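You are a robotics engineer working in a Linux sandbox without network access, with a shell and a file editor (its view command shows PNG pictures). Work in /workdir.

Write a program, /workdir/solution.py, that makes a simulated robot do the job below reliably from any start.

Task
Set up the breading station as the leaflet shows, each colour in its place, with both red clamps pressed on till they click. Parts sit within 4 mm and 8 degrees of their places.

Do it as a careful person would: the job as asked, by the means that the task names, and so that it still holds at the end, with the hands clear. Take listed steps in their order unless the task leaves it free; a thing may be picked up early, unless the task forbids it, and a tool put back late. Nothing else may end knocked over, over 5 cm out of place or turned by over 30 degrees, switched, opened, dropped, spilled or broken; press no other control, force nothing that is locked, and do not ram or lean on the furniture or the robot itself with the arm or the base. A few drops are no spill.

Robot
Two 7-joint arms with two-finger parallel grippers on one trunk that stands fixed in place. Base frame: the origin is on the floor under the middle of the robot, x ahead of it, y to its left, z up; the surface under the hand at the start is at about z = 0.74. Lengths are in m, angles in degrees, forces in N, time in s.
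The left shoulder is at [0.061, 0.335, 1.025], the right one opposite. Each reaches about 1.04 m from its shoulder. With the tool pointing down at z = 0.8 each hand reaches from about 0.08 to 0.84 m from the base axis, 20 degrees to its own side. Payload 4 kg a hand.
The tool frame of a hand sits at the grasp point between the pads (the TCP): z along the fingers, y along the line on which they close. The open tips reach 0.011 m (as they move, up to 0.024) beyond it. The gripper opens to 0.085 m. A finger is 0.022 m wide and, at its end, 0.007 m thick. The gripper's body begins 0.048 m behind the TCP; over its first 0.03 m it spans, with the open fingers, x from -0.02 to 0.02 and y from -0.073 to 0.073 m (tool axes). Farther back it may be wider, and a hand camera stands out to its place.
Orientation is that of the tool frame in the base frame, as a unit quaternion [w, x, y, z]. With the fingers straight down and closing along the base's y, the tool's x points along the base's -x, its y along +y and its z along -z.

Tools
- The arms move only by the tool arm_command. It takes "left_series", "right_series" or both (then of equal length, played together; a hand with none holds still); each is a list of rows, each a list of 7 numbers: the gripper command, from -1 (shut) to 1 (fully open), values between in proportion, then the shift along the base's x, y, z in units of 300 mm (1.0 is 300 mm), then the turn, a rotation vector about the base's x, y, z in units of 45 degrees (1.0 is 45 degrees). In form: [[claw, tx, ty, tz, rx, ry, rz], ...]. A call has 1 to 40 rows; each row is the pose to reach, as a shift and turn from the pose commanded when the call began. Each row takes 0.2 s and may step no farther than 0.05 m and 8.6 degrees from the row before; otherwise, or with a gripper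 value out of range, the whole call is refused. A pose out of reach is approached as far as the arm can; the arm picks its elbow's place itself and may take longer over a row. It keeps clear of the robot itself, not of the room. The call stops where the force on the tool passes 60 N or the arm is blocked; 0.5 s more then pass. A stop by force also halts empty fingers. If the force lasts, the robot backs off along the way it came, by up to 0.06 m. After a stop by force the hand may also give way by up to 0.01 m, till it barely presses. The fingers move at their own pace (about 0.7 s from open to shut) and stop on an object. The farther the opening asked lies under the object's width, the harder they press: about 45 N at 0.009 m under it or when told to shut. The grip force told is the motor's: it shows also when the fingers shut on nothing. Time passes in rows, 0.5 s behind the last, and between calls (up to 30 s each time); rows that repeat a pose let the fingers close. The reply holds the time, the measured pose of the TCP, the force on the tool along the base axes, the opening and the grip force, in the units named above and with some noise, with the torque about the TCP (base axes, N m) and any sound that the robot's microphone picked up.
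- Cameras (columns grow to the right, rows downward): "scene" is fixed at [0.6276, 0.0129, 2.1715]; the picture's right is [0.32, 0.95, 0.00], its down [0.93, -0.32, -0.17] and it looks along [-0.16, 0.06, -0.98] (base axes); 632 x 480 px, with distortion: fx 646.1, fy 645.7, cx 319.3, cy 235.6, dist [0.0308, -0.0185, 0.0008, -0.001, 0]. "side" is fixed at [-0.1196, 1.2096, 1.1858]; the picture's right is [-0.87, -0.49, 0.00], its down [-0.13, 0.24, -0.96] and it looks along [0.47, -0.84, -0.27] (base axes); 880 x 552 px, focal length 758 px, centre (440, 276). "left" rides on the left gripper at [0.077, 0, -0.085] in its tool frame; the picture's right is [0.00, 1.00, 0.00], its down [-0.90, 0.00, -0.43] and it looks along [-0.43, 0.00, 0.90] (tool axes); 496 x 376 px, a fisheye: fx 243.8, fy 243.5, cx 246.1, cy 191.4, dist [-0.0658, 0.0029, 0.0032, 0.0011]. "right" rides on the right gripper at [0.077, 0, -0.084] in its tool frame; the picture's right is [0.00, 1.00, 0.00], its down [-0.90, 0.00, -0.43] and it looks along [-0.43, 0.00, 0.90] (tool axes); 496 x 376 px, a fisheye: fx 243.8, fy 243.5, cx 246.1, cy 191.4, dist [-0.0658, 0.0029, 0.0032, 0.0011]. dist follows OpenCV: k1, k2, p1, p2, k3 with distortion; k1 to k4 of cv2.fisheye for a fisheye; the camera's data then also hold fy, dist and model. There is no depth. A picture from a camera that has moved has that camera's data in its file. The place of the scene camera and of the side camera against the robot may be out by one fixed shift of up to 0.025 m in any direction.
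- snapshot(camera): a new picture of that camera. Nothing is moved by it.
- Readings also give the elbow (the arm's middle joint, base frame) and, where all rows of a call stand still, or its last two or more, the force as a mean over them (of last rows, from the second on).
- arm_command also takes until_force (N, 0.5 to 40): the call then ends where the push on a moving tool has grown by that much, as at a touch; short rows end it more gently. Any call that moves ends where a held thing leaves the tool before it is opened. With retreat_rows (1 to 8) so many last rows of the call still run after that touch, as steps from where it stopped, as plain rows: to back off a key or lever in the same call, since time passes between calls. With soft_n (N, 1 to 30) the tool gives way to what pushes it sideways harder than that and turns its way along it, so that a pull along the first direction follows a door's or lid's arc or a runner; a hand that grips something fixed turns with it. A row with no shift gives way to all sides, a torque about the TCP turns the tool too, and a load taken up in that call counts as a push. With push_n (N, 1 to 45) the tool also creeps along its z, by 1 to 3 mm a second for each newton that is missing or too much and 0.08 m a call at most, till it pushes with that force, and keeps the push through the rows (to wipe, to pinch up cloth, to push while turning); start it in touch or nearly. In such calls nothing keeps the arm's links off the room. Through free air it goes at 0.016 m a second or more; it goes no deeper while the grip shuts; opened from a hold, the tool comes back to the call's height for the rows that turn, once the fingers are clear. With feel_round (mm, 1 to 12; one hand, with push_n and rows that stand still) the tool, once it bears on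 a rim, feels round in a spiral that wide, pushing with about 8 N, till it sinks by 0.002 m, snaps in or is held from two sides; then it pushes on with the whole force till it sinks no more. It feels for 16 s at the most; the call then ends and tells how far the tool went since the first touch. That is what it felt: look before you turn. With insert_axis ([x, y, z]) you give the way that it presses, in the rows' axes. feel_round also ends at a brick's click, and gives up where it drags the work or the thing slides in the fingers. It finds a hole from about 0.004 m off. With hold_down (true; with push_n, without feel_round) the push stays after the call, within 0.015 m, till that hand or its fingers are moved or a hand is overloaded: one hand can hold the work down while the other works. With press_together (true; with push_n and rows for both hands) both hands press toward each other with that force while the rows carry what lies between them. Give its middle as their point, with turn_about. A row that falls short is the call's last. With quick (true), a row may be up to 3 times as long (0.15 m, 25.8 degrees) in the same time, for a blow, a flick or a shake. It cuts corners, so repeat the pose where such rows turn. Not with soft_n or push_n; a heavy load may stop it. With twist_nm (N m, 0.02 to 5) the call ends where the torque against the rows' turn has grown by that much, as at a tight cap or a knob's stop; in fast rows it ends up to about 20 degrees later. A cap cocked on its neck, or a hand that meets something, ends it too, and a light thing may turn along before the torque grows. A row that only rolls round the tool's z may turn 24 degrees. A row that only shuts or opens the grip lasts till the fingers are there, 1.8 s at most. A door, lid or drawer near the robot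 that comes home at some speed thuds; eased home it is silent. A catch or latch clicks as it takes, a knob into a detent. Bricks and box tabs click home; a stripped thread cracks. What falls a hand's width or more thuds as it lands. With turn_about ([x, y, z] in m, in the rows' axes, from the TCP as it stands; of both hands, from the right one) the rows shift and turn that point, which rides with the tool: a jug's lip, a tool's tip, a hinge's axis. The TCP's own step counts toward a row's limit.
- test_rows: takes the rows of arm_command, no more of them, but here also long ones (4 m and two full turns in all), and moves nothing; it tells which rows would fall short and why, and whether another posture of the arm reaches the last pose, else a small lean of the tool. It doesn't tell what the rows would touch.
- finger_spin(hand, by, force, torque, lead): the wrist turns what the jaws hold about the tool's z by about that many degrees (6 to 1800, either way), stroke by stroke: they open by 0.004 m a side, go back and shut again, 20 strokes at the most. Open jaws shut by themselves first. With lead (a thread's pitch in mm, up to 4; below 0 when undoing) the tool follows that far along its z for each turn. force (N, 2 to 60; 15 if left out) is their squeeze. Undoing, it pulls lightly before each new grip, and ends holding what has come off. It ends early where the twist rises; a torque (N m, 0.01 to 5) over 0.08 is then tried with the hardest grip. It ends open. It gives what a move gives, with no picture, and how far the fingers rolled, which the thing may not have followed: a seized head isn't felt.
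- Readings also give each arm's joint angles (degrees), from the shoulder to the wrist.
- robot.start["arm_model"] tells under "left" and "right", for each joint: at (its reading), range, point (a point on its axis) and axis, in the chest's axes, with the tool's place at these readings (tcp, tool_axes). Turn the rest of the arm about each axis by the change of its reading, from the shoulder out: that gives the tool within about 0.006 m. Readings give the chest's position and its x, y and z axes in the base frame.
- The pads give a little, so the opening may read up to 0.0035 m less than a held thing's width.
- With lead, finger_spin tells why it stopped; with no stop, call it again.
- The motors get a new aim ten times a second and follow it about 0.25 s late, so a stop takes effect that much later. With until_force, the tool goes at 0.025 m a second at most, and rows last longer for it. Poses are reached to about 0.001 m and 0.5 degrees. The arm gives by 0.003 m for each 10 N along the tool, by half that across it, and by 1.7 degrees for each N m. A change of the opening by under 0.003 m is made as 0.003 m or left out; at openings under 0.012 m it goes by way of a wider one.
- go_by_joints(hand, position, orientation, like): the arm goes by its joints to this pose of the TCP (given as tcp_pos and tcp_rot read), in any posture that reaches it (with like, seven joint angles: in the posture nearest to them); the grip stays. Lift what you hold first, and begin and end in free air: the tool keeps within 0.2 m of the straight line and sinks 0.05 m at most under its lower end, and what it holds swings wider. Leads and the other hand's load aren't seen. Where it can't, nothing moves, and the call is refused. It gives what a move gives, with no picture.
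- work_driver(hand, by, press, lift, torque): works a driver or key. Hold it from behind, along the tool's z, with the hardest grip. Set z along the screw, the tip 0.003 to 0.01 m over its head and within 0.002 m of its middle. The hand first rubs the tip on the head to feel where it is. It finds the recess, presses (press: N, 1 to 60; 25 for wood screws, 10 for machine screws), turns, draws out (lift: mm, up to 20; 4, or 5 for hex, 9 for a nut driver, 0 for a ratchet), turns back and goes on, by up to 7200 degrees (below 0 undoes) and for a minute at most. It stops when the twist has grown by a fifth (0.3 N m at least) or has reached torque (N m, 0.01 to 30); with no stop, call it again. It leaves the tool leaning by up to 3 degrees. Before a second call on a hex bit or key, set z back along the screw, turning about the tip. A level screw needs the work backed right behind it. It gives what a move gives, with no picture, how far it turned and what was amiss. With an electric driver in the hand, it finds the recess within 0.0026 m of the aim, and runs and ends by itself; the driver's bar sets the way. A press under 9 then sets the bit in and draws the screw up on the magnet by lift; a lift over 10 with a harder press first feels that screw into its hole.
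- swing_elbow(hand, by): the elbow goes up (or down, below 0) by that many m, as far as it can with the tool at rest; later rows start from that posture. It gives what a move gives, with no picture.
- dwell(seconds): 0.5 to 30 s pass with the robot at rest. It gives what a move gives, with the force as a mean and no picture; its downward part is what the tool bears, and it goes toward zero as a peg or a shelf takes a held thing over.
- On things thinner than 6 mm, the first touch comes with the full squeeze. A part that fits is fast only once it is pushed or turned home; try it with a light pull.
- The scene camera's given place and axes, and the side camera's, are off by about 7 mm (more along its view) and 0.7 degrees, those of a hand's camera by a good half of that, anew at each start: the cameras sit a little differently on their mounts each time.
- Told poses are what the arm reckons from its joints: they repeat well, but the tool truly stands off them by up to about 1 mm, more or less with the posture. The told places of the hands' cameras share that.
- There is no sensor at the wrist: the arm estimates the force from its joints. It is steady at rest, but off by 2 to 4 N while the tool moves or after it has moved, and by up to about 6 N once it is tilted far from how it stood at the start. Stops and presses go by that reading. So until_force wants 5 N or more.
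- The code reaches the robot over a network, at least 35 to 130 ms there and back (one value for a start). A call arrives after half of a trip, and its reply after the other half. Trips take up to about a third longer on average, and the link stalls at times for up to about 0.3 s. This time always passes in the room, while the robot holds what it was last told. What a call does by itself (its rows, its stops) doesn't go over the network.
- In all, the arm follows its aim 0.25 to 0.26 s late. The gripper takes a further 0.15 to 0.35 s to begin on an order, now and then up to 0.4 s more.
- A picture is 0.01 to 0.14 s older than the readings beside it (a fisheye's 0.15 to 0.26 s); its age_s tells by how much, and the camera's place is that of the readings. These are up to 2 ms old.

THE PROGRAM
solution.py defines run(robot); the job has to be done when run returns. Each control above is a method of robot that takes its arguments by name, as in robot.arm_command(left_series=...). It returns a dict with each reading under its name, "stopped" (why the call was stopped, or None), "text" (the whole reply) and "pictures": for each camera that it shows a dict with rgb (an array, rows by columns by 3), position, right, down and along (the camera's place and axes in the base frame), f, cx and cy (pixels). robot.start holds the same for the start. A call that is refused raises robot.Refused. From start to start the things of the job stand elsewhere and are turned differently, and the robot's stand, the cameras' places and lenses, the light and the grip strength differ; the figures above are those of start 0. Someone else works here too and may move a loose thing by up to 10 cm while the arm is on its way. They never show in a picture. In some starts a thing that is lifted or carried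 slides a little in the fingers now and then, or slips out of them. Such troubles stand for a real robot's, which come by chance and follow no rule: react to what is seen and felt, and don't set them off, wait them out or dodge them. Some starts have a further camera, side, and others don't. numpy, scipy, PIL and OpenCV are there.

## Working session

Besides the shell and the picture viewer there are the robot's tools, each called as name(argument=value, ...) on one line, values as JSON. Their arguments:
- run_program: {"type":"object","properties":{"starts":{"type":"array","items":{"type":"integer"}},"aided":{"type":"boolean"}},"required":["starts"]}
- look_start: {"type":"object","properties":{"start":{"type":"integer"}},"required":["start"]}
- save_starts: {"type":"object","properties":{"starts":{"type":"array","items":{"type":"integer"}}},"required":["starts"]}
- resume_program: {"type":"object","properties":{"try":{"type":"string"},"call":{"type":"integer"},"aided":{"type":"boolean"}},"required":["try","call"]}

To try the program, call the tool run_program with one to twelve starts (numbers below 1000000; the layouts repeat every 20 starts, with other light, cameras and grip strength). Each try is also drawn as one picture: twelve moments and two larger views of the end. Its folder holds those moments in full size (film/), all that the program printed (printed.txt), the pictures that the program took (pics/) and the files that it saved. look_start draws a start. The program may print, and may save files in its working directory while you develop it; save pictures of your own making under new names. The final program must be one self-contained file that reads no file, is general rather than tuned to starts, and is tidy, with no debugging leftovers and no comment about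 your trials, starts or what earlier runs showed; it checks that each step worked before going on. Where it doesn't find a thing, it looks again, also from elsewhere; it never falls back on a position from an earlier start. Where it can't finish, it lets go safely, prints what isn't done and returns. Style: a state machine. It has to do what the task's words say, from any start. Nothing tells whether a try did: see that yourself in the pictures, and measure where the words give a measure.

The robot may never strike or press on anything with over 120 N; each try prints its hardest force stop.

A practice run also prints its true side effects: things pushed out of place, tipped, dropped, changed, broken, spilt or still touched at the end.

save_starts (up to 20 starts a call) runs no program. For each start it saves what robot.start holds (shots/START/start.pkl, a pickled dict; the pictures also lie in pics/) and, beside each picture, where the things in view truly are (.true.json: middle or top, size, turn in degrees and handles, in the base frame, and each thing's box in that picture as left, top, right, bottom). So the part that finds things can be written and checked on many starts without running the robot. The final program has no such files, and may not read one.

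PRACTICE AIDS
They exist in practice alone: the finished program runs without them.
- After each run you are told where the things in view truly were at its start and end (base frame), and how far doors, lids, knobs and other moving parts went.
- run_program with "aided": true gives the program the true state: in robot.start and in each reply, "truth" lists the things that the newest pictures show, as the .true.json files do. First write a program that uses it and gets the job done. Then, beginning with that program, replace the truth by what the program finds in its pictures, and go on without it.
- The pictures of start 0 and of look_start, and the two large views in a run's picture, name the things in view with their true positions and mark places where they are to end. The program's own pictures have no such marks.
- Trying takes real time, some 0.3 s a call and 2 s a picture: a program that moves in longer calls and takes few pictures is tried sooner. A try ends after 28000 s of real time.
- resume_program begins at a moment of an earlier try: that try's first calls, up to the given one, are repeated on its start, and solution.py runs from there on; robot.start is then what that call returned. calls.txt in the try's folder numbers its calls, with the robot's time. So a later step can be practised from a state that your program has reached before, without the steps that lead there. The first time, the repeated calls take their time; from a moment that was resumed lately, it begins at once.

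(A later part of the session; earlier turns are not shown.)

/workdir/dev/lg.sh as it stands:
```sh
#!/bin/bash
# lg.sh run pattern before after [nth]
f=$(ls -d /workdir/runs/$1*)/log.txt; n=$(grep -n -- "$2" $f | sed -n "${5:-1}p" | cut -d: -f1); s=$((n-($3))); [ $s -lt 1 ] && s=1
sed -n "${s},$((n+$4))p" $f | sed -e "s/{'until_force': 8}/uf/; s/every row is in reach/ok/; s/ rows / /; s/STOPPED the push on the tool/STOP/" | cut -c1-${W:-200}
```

View /workdir/view/a.png

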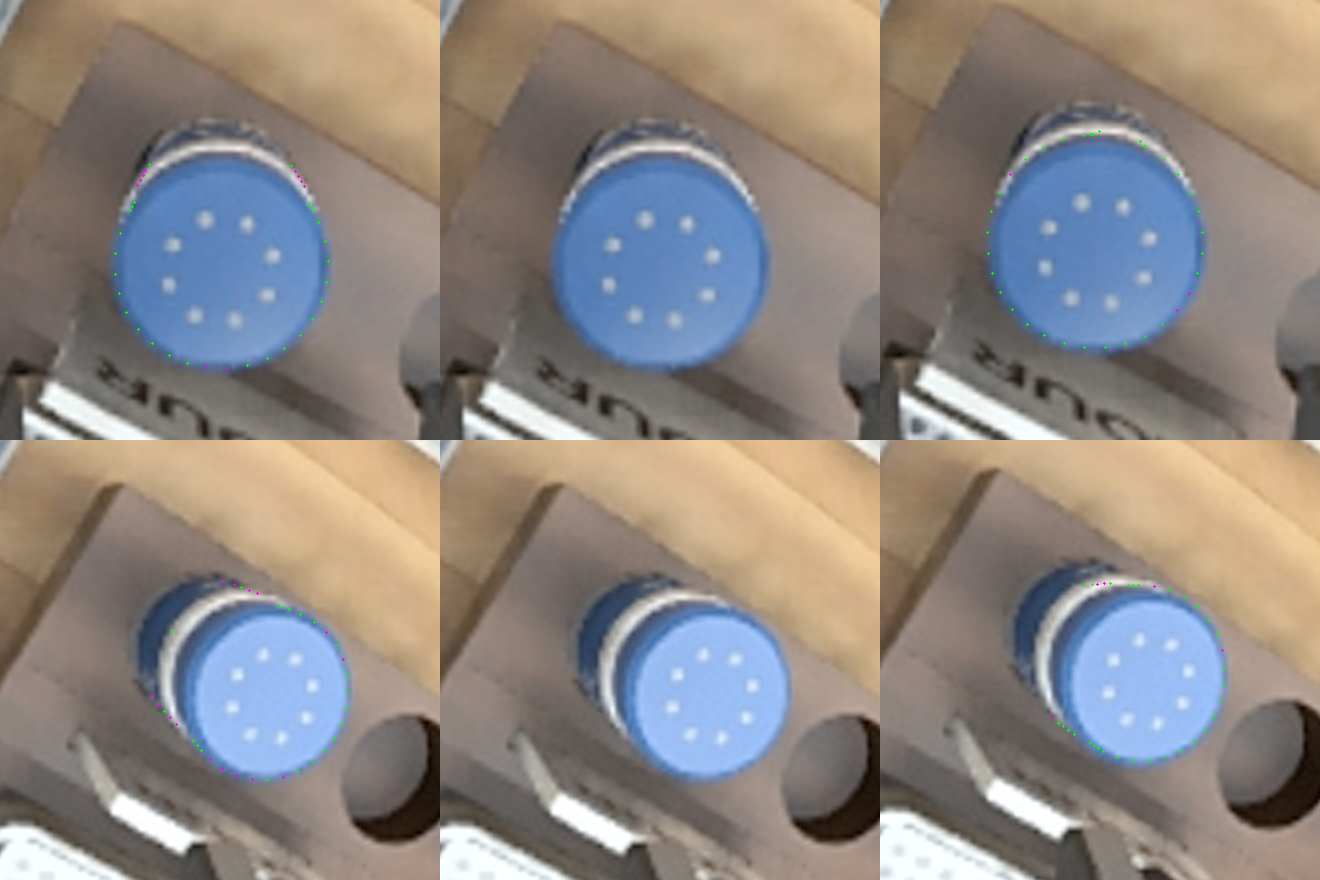

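```bash
cd /workdir; W=200 dev/lg.sh 010_start314 "## purple shaker: it did not" 14 42 | grep -v "view" | cut -c1-165; echo; W=200 dev/lg.sh 010_start317 "## blue sign: it did not" 14 40 | grep -v "view" | cut -c1-165
```

```text
      fit FREED (kept 0.63) [678.2 -52.5 826.1] h-90.4 l0.5 sup 0.76 n 48 col 0.98 merit 0.76 sh [ 1.   0.1 -0.9] tn [ 0.2 -0.9  0. ] tries 5
   holder base True [591.4 -52.9 740.3] h-90.6 l0.3 sup 0.78 n 99 col 0.66 merit 0.78
   474 t756 l 1  -> [0.6725, -0.0525, 0.8852] F[-1.3, -0.2, -0.9] w37.5 j[44, 52, 15, 59, 0, 52, -35]  
   475 t758 l 5 uf -> [0.6731, -0.0524, 0.8706] F[-0.9, -0.2, -0.1] w37.5 j[44, 53, 15, 60, 0, 50, -36]  
      fit kept [678.5 -53.9 789.3] h-90.3 l0.8 sup 0.64 n 47 col 0.98 merit 0.64 sh [ 0.   0.5 -0. ] tn [ 0.2 -0.4  0. ] tries 13
   holder base True [591.0 -53.4 740.3] h-90.6 l0.3 sup 0.79 n 95 col 0.72 merit 0.79
== insert purple shaker real 1346
   477 t759 l 2 uf -> [0.6726, -0.0534, 0.869] F[0.6, 2.9, -0.6] w37.5 j[43, 54, 15, 59, 0, 51, -35]  
   478 t761 l 13 uf -> [0.6726, -0.0535, 0.8651] F[-1.0, 1.4, 0.1] w37.5 j[43, 54, 15, 59, 0, 51, -35] STOPPED stopped in row 5 (left hand): the force on the tool ch
      fit FREED (kept 0.63) [679.7 -54.5 784.7] h-91.0 l1.4 sup 0.76 n 48 col 0.98 merit 0.76 sh [ 0.9  0.2 -1. ] tn [0.1 0.8 0. ] tries 13
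   480 t763 l 4  -> [0.6725, -0.0536, 0.8751] F[-0.2, 1.0, -2.8] w37.5 j[43, 53, 15, 58, 0, 52, -35]  
## purple shaker: it did not go in
== carry purple shaker real 1355
   481 t765 l 8  -> [0.6725, -0.0531, 0.9048] F[0.2, 0.0, -2.6] w37.5 j[42, 53, 14, 54, -1, 59, -34]  
      fit kept [674.9 -54.3 823.3] h-90.4 l1.6 sup 0.66 n 47 col 0.98 merit 0.66 sh [ 0.1  0.5 -0. ] tn [ 0.2 -0.5  0. ] tries 13
   holder base True [591.0 -53.2 740.3] h-90.7 l0.3 sup 0.76 n 104 col 0.65 merit 0.76
   483 t766 l 1  -> [0.6734, -0.0528, 0.8865] F[1.2, 1.3, -1.2] w37.5 j[43, 52, 15, 58, 0, 53, -35]  
   484 t768 l 5 uf -> [0.6729, -0.0524, 0.8715] F[0.3, 0.1, 0.3] w37.5 j[43, 53, 14, 59, 0, 51, -35]  
      fit kept [678.3 -53.6 790.0] h-90.9 l0.6 sup 0.70 n 47 col 0.98 merit 0.70 sh [0.3 0.2 0.1] tn [ 0.  -0.2 -0. ] tries 13
   holder base True [590.9 -53.3 740.4] h-90.6 l0.3 sup 0.80 n 94 col 0.76 merit 0.80
== insert purple shaker real 1364
   486 t769 l 2 uf -> [0.673, -0.0534, 0.8696] F[0.9, 1.1, -0.8] w37.5 j[43, 54, 15, 58, 0, 52, -36]  
   487 t771 l 13 uf -> [0.6727, -0.0533, 0.8638] F[-1.0, 0.4, -1.3] w37.5 j[43, 54, 15, 58, 0, 51, -36] STOPPED stopped in row 6 (left hand): the force on the tool c
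   488 t789 l 3 {'push_n': 8, 'feel_round': 2, 'insert_axis': [0, 0, -1]} -> [0.6734, -0.0533, 0.8421] F[0.1, 3.6, 6.0] w37.5 j[43, 55, 14, 61, 0, 47, -35]  the left
      fit FREED (kept 0.58) [671.3 -54.0 761.6] h-91.5 l5.3 sup 0.74 n 40 col 0.98 merit 0.74 sh [-0.3  0.3 -0.6] tn [-0.  -6.3 -0. ] tries 5
   490 t792 l 8  -> [0.6705, -0.0559, 0.8696] F[1.4, 0.7, -0.8] w37.5 j[43, 54, 14, 59, 0, 51, -36]  
## purple shaker: it did not go in
== carry purple shaker real 1420
   491 t794 l 9  -> [0.6727, -0.0526, 0.9049] F[-0.8, 0.3, -0.2] w37.5 j[46, 49, 17, 64, 3, 46, -39]  
      fit FREED (kept 0.64) [684.9 -53.8 825.2] h-90.4 l5.0 sup 0.82 n 49 col 0.98 merit 0.82 sh [ 0.5  0.3 -0.9] tn [ 0.2 -1.3 -0. ] tries 5
   holder base True [591.4 -53.0 740.4] h-90.7 l0.3 sup 0.78 n 87 col 0.64 merit 0.78
   493 t795 l 1  -> [0.6726, -0.0528, 0.885] F[-0.6, 2.2, -2.6] w37.5 j[44, 52, 14, 59, 1, 51, -36]  
   494 t797 l 5 uf -> [0.673, -0.0539, 0.8714] F[1.8, 0.8, -0.9] w37.5 j[43, 53, 14, 60, 1, 50, -36]  
      fit kept [679.9 -54.6 790.0] h-90.9 l1.5 sup 0.65 n 49 col 0.98 merit 0.65 sh [0.3 0.1 0.1] tn [ 0.6  0.1 -0. ] tries 13
   holder base True [591.0 -53.0 740.4] h-90.5 l0.3 sup 0.79 n 90 col 0.72 merit 0.79
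== insert purple shaker real 1430
   496 t798 l 2 uf -> [0.6727, -0.0527, 0.8697] F[0.1, -0.6, -0.8] w37.5 j[42, 54, 13, 58, 0, 52, -36]  
   497 t801 l 13 uf -> [0.6728, -0.0521, 0.8429] F[1.4, 0.5, 2.1] w37.5 j[42, 55, 13, 60, 0, 48, -36]  
      fit kept [677.4 -52.7 761.3] h-90.4 l0.1 sup 0.54 n 34 col 0.98 merit 0.46 sh [ 0.3 -0.1  0.1] tn [ 0.7 -0.1  0. ] tries 13
== release purple shaker real 1438
   499 t803 l 2  -> [0.6729, -0.0523, 0.8417] F[-0.5, 0.8, 0.0] w51.6 j[43, 56, 14, 60, 0, 48, -36]  
   500 t804 l 3  -> [0.6651, -0.0525, 0.8604] F[2.7, 1.7, 0.2] w51.6 j[43, 53, 14, 61, 1, 50, -36]  
   501 t806 l 4  -> [0.6484, -0.0521, 0.907] F[0.4, 1.1, 0.8] w51.6 j[45, 49, 14, 62, 1, 54, -37]  
== inspect purple shaker real 1443
   503 t808 l 6  -> [0.6488, 0.0084, 0.9364] F[-0.3, 1.2, 1.5] w51.6 j[40, 42, 13, 69, 1, 52, -32]  
   holder base True [591.8 -52.9 740.4] h-90.7 l0.3 sup 0.78 n 278 col 0.56 merit 0.75

      fit kept [593.3 146.7 818.5] h89.2 l0.5 sup 0.87 n 49 col 0.87 merit 0.87 sh [-0.3  0.5  0.1] tn [ 0.3 -0.4 -0.1] tries 2
   holder base True [545.8 148.3 739.3] h-90.8 l0.0 sup 0.91 n 162 col 0.39 merit 0.73
   351 t575 r 1  -> [0.5939, 0.1431, 0.8783] F[0.4, -0.5, 0.3] w4.8 j[26, 57, -22, 52, 2, 60, 52]  
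   352 t576 r 6 uf -> [0.5933, 0.1426, 0.8629] F[-0.7, -0.4, 1.8] w4.8 j[26, 58, -22, 54, 2, 58, 52]  
      fit kept [594.2 147.3 784.9] h89.1 l0.2 sup 0.76 n 43 col 0.95 merit 0.76 sh [-0.4  0.9  0.1] tn [ 0.1 -0.5 -0.1] tries 5
   holder base True [546.1 148.1 739.3] h-90.8 l0.0 sup 0.93 n 165 col 0.39 merit 0.75
== insert blue sign real 973
   354 t578 r 2 uf -> [0.5933, 0.1426, 0.8596] F[-0.3, -0.8, 1.8] w4.8 j[26, 58, -22, 54, 2, 57, 53]  
   355 t579 r 11 uf -> [0.5938, 0.1429, 0.8566] F[-0.3, -0.9, 2.0] w4.8 j[26, 58, -22, 54, 2, 57, 53] STOPPED stopped in row 5 (right hand): the force on the tool ch
      fit kept [594.5 148.1 778.6] h88.9 l0.3 sup 0.98 n 49 col 0.95 merit 0.98 sh [-0.4  1.1  0.2] tn [ 0.2 -0.6  0.1] tries 1
   357 t581 r 4  -> [0.5935, 0.1427, 0.8675] F[0.7, -0.6, -0.3] w4.8 j[26, 58, -22, 53, 2, 59, 52]  
## blue sign: it did not go in
== carry blue sign real 981
   358 t583 r 6  -> [0.5932, 0.1423, 0.8972] F[-0.8, -0.8, 0.2] w4.8 j[26, 56, -22, 51, 2, 62, 52]  
      fit kept [593.5 149.0 819.3] h89.5 l1.3 sup 0.97 n 49 col 0.96 merit 0.97 sh [0.1 0.8 0.1] tn [ 0.6  0.7 -0.1] tries 1
   holder base True [545.9 148.3 739.3] h-90.8 l0.0 sup 0.91 n 156 col 0.39 merit 0.73
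   360 t584 r 1  -> [0.5928, 0.143, 0.8773] F[-0.3, -0.5, 2.6] w4.8 j[27, 57, -21, 52, 3, 60, 51]  
   361 t585 r 5 uf -> [0.5937, 0.1425, 0.8626] F[0.7, -0.8, 0.9] w4.8 j[27, 58, -21, 53, 3, 58, 52]  
      fit FREED (kept 0.63) [594.6 142.1 782.4] h88.6 l3.6 sup 0.85 n 41 col 0.85 merit 0.85 sh [-1.4  0.3  2.3] tn [ 0.3 -2.8  0.3] tries 5
   holder base True [546.1 148.0 739.3] h-90.8 l0.0 sup 0.94 n 163 col 0.39 merit 0.76
== insert blue sign real 989
   363 t586 r 2 uf -> [0.594, 0.1428, 0.8625] F[0.1, -0.8, 1.8] w4.8 j[24, 58, -23, 55, 1, 56, 55]  
   364 t588 r 12 uf -> [0.5934, 0.1426, 0.8548] F[0.1, -1.4, 2.7] w4.8 j[24, 58, -24, 57, 1, 54, 55] STOPPED stopped in row 7 (right hand): the force on the tool cha
   365 t605 r 3 {'push_n': 8, 'feel_round': 2, 'insert_axis': [0, 0, -1]} -> [0.5938, 0.1431, 0.8543] F[-3.2, -2.7, 10.0] w5.1 j[24, 58, -24, 56, 1, 54, 56]  the rig
   366 t606 r 2  -> [0.5934, 0.1431, 0.8543] F[-1.3, -1.2, 6.8] w5.1 j[24, 58, -24, 56, 1, 54, 56]  
      fit kept [593.8 151.7 776.6] h90.4 l2.8 sup 0.97 n 49 col 0.87 merit 0.97 sh [-0.4  0.6  0.2] tn [ 0.3 -0.7  0.4] tries 1
   368 t608 r 5  -> [0.5928, 0.1416, 0.8629] F[1.3, -0.5, 0.5] w4.8 j[24, 58, -24, 55, 2, 56, 56]  
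## blue sign: it did not go in
== carry blue sign real 1044
   369 t610 r 6  -> [0.5937, 0.1427, 0.897] F[0.2, -0.5, 0.9] w4.8 j[26, 56, -22, 51, 2, 62, 52]  
      fit kept [593.4 148.8 819.1] h90.0 l0.7 sup 0.92 n 49 col 0.96 merit 0.92 sh [0.2 0.5 0.1] tn [ 0.7 -0.2 -0.2] tries 1
   holder base True [545.7 148.0 739.2] h-90.8 l0.0 sup 0.91 n 161 col 0.39 merit 0.73
   371 t611 r 1  -> [0.594, 0.1417, 0.8773] F[0.2, -0.7, 0.0] w4.8 j[26, 57, -22, 52, 3, 60, 52]  
   372 t613 r 5 uf -> [0.5924, 0.1423, 0.8634] F[0.0, -0.4, 1.3] w4.8 j[26, 57, -22, 55, 3, 57, 52]  
      fit kept [593.7 148.2 785.6] h88.8 l1.0 sup 0.74 n 49 col 0.95 merit 0.74 sh [-0.4  0.9  0. ] tn [ 0.4  0.4 -0. ] tries 5
   holder base True [546.1 148.1 739.2] h-90.8 l0.0 sup 0.92 n 165 col 0.39 merit 0.74
== insert blue sign real 1052
   374 t614 r 2 uf -> [0.5939, 0.1431, 0.8603] F[0.6, -0.2, 1.3] w4.8 j[27, 58, -22, 52, 3, 59, 52]  
   375 t617 r 12 uf -> [0.5934, 0.1422, 0.8384] F[0.8, -0.8, 4.6] w4.8 j[27, 60, -21, 54, 4, 56, 52]  
      fit kept [593.6 146.9 760.5] h89.2 l0.3 sup 0.90 n 46 col 0.96 merit 0.90 sh [-0.1  0.7  0. ] tn [ 0.9  0.5 -0. ] tries 1
== release blue sign real 1060
   377 t618 r 2  -> [0.593, 0.1424, 0.8367] F[1.4, -0.7, 0.9] w22.8 j[27, 60, -21, 54, 4, 56, 52]  
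   378 t619 r 3  -> [0.5926, 0.136, 0.8558] F[1.1, 0.1, 0.7] w22.8 j[26, 58, -22, 55, 3, 57, 52]  
   379 t621 r 4  -> [0.5926, 0.1192, 0.9027] F[-0.3, -0.5, 0.2] w22.8 j[24, 54, -22, 54, 3, 62, 52]  
== inspect blue sign real 1065
```

```bash
cd /workdir; for f in runs/010_*/log.txt runs/008_*/log.txt runs/009_*/log.txt; do awk -v r=$(echo $f | cut -c6-17) '/^== /{st=$2; p=$3" "$4} /FREED/ && (st=="carry"||st=="insert"||st=="grasp") {sub(/^ *fit FREED /,""); gsub(/\] h[-0-9.]+ l[0-9.]+/,"]"); sub(/\[[-0-9. ]+\]/,""); sub(/col .* merit [0-9.]+ /,""); sub(/ tries.*/,""); print r, st, p, $0}' $f; done | sed 's/_start/_/; s/ real//' | cut -c1-130
```

```text
010_301 carry white pan (kept 0.58)  sup 0.76 n 82 sh [-0.7 -0.2  0.2] tn [ 0.4 -1.5 -0.1]
010_301 insert white pan (kept 0.62)  sup 0.81 n 71 sh [-0.7  0.3  0.1] tn [ 0.5 -0.7 -0.2]
010_301 carry clamp (kept 0.60)  sup 0.84 n 26 sh [ 1.3 -0.  -1.4] tn [-0.   0.4 -0. ]
010_301 carry clamp (kept 0.63)  sup 0.95 n 26 sh [ 1.5  0.2 -1.8] tn [-0.2  0.6  0.2]
010_301 insert clamp (kept 0.58)  sup 0.84 n 26 sh [ 1.6  0.1 -2. ] tn [-0.3  0.5  0.2]
010_301 carry clamp (kept 0.62)  sup 0.89 n 26 sh [ 1.5  0.  -2. ] tn [-0.2  0.6  0.2]
010_301 insert clamp (kept 0.59)  sup 0.87 n 26 sh [ 1.6  0.2 -2. ] tn [-0.4  0.8  0.3]
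010_304 carry grid (kept 0.63)  sup 0.92 n 191 sh [ 1.1 -0.4  0.9] tn [ 0.6 -0.5 -1.6]
010_304 insert grid (kept 0.62)  sup 0.97 n 132 sh [ 1.2 -0.1  1. ] tn [ 0.5 -0.2 -1.5]
010_304 carry green spoon (kept 0.36)  sup 0.97 n 38 sh [-0.1 -0.  -1.7] tn [-0.  -0.1 -0. ]
010_304 grasp yellow sign (kept 0.78)  sup 0.93 n 58 sh [ 0.5 -0.1 -0.1] tn [-0.   1.5 -0.3]
010_305 carry yellow pan (kept 0.40)  sup 0.75 n 86 sh [1.5 0.2 7.6] tn [ 0.1 -0.8  0.5]
010_305 carry yellow pan (kept 0.38)  sup 0.92 n 86 sh [ 0.3  0.5 15.1] tn [-0.9 -0.9  0.3]
010_305 insert yellow pan (kept 0.30)  sup 0.93 n 73 sh [-0.1  0.3 16.4] tn [-0.4 -1.1  0.3]
010_305 grasp clamp (kept 0.57)  sup 0.83 n 25 sh [0.1 1.7 1.8] tn [ 0.4 -4.5 -0.3]
010_305 carry clamp (kept 0.47)  sup 0.78 n 24 sh [-0.4  0.9  0.9] tn [-1.8  0.5  2.1]
010_305 carry green spoon (kept 0.79)  sup 0.96 n 51 sh [0.5 0.1 1.6] tn [0.3 0.2 0.1]
010_305 insert green spoon (kept 0.73)  sup 0.94 n 39 sh [0.9 0.1 0.4] tn [0.5 1.3 0. ]
010_305 insert orange spoon (kept 0.54)  sup 0.71 n 40 sh [-1.2  0.7 -0.8] tn [-0.9 -0.4  0.2]
010_305 grasp orange spoon (kept 0.66)  sup 0.92 n 52 sh [ 0.7  1.5 -0. ] tn [ 0.9 -0.5  0.4]
010_305 insert orange spoon (kept 0.57)  sup 0.87 n 40 sh [1.2 1.4 0.2] tn [1.2 1.7 0.8]
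010_305 carry orange spoon (kept 0.60)  sup 0.94 n 52 sh [ 0.9  1.4 -0.5] tn [ 1.1 -0.8 -0.3]
010_305 carry orange spoon (kept 0.55)  sup 0.94 n 52 sh [0.9 1.5 0.1] tn [1.5 0.4 0. ]
010_305 insert orange spoon (kept 0.57)  sup 0.86 n 40 sh [0.4 1.2 0.6] tn [1.8 4.5 1.1]
010_305 carry orange spoon (kept 0.64)  sup 0.90 n 52 sh [ 1.9  1.6 -2.3] tn [ 1.5 -1.1 -1.6]
010_305 carry orange spoon (kept 0.64)  sup 0.93 n 52 sh [ 0.8  1.3 -0.4] tn [1.6 0.6 0.4]
010_305 insert orange spoon (kept 0.60)  sup 0.87 n 41 sh [0.5 1.1 0.3] tn [1.9 2.6 0.6]
010_305 carry orange spoon (kept 0.63)  sup 0.93 n 52 sh [ 0.6  1.6 -0.1] tn [ 1.5 -0.9 -0.6]
010_305 carry orange spoon (kept 0.66)  sup 0.78 n 57 sh [ 2.   0.1 -3.7] tn [ 0.6 -1.   0.2]
010_305 insert orange spoon (kept 0.60)  sup 0.90 n 40 sh [0.5 0.9 0.7] tn [1.7 2.7 1.2]
010_305 carry orange spoon (kept 0.63)  sup 0.91 n 54 sh [ 1.2  1.5 -0.6] tn [ 1.6 -1.2 -1.6]
010_305 carry orange spoon (kept 0.65)  sup 0.97 n 51 sh [-0.4  1.3  1.3] tn [ 1.4 -0.5  0.6]
010_305 insert orange spoon (kept 0.57)  sup 0.88 n 39 sh [0.9 1.3 0.2] tn [1.8 1.6 0.8]
010_313 carry yellow pan (kept 0.73)  sup 0.87 n 81 sh [-0.3  0.1  4.4] tn [-0.2 -0.1 -0.2]
010_313 carry yellow pan (kept 0.66)  sup 0.92 n 81 sh [-0.2  0.5  4.7] tn [ 0.4  0.  -0.1]
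010_313 insert yellow pan (kept 0.70)  sup 0.86 n 70 sh [-0.1  0.   4.3] tn [-0.2 -0.5 -0.4]
010_313 grasp blue pan (kept 0.74)  sup 0.84 n 85 sh [-0.1 -0.1  3. ] tn [ 0.1 -0.2 -0.1]
010_313 carry clamp (kept 0.57)  sup 0.93 n 24 sh [0.7 0.1 2.8] tn [-0.1  0.7  0.1]
010_313 carry clamp (kept 0.32)  sup 0.82 n 24 sh [ 0.6 -0.1  2.6] tn [-0.1  0.3 -0. ]
010_313 insert clamp (kept 0.32)  sup 0.89 n 24 sh [-0.3 -0.1  2.4] tn [-0.   2.2 -0. ]
010_313 carry clamp (kept 0.28)  sup 0.95 n 24 sh [-0.5  0.2  2.9] tn [-0.   1.9  0.2]
010_313 carry clamp (kept 0.33)  sup 0.89 n 24 sh [ 0.7 -0.   2.5] tn [-0.   0.1 -0. ]
010_313 insert clamp (kept 0.47)  sup 0.89 n 24 sh [ 0.  -0.1  2.3] tn [-0.   2.4 -0. ]
010_313 carry yellow sign (kept 0.75)  sup 0.90 n 55 sh [0.4 0.3 4.1] tn [ 0.3 -0.8  0.3]
010_313 carry yellow sign (kept 0.75)  sup 0.97 n 55 sh [0.7 0.5 3.4] tn [ 0.4 -1.   0.6]
010_313 insert yellow sign (kept 0.70)  sup 0.97 n 43 sh [1.1 0.4 3.2] tn [ 0.6 -0.5  0.5]
010_313 carry orange spoon (kept 0.53)  sup 0.72 n 47 sh [ 2.1 -0.8  3.3] tn [-0.2 -1.9  3.3]
010_313 carry orange spoon (kept 0.26)  sup 0.55 n 43 sh [2.  0.1 2. ] tn [-0.2 -3.9  0.1]
010_313 carry orange spoon (kept 0.36)  sup 0.55 n 43 sh [1.4 0.1 3. ] tn [-0.  -4.1  0.3]
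010_313 carry orange spoon (kept 0.45)  sup 0.68 n 43 sh [-5.7 -0.3 11.6] tn [ 1.3 -7.5 -0.8]
010_313 carry orange spoon (kept 0.42)  sup 0.66 n 45 sh [0.6 0.2 4. ] tn [-0.2 -4.5  0.4]
010_313 carry orange spoon (kept 0.48)  sup 0.70 n 43 sh [-6.8 -0.2 12.1] tn [-0.1 -7.9 -0.4]
010_313 carry orange spoon (kept 0.44)  sup 0.62 n 45 sh [-1.7 -0.1  1.4] tn [ 0.1 -1.8 -0.1]
010_313 carry orange spoon (kept 0.45)  sup 0.69 n 42 sh [-5.7 -0.3 11. ] tn [ 0.8 -7.3 -0.5]
010_314 grasp blue pan (kept 0.67)  sup 0.77 n 83 sh [-0.4 -0.2 -1.7] tn [1.  0.7 0. ]
010_314 carry yellow sign (kept 0.82)  sup 0.99 n 58 sh [ 1.  -0.2 -2.1] tn [ 0.7  0.7 -0.8]
010_314 carry blue sign (kept 0.70)  sup 0.99 n 55 sh [-0.5 -1.4  6.1] tn [ 1.1 -1.   0.4]
010_314 carry blue shaker (kept 0.67)  sup 0.94 n 64 sh [ 0.9 -1.4 -0.7] tn [ 3.6  7.6 -1.2]
010_314 carry blue shaker (kept 0.67)  sup 0.94 n 64 sh [ 0.9 -1.4 -0.3] tn [3.7 7.6 0.2]
010_314 insert blue shaker (kept 0.58)  sup 0.92 n 47 sh [ 1.1 -1.4 -0.8] tn [ 3.7  7.4 -0.7]
010_314 carry purple shaker (kept 0.63)  sup 0.76 n 48 sh [ 1.   0.1 -0.9] tn [ 0.2 -0.9  0. ]
010_314 insert purple shaker (kept 0.63)  sup 0.76 n 48 sh [ 0.9  0.2 -1. ] tn [0.1 0.8 0. ]
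010_314 insert purple shaker (kept 0.58)  sup 0.74 n 40 sh [-0.3  0.3 -0.6] tn [-0.  -6.3 -0. ]
010_314 carry purple shaker (kept 0.64)  sup 0.82 n 49 sh [ 0.5  0.3 -0.9] tn [ 0.2 -1.3 -0. ]
010_317 carry clamp (kept 0.65)  sup 0.92 n 25 sh [0.6 0.  1.4] tn [-0.1  2.2 -0.1]
010_317 carry clamp (kept 0.46)  sup 0.86 n 30 sh [ 1.7 -0.2 -1.8] tn [0.  1.1 0.2]
010_317 insert clamp (kept 0.65)  sup 0.87 n 28 sh [ 1.1 -0.  -0.8] tn [0.  1.4 0.1]
010_317 carry clamp (kept 0.67)  sup 0.91 n 25 sh [0.9 0.  0.1] tn [-0.1  1.4  0. ]
010_317 insert clamp (kept 0.57)  sup 0.87 n 28 sh [ 1.2 -0.  -1.2] tn [0.  1.5 0.1]
010_317 carry blue sign (kept 0.63)  sup 0.85 n 41 sh [-1.4  0.3  2.3] tn [ 0.3 -2.8  0.3]
```

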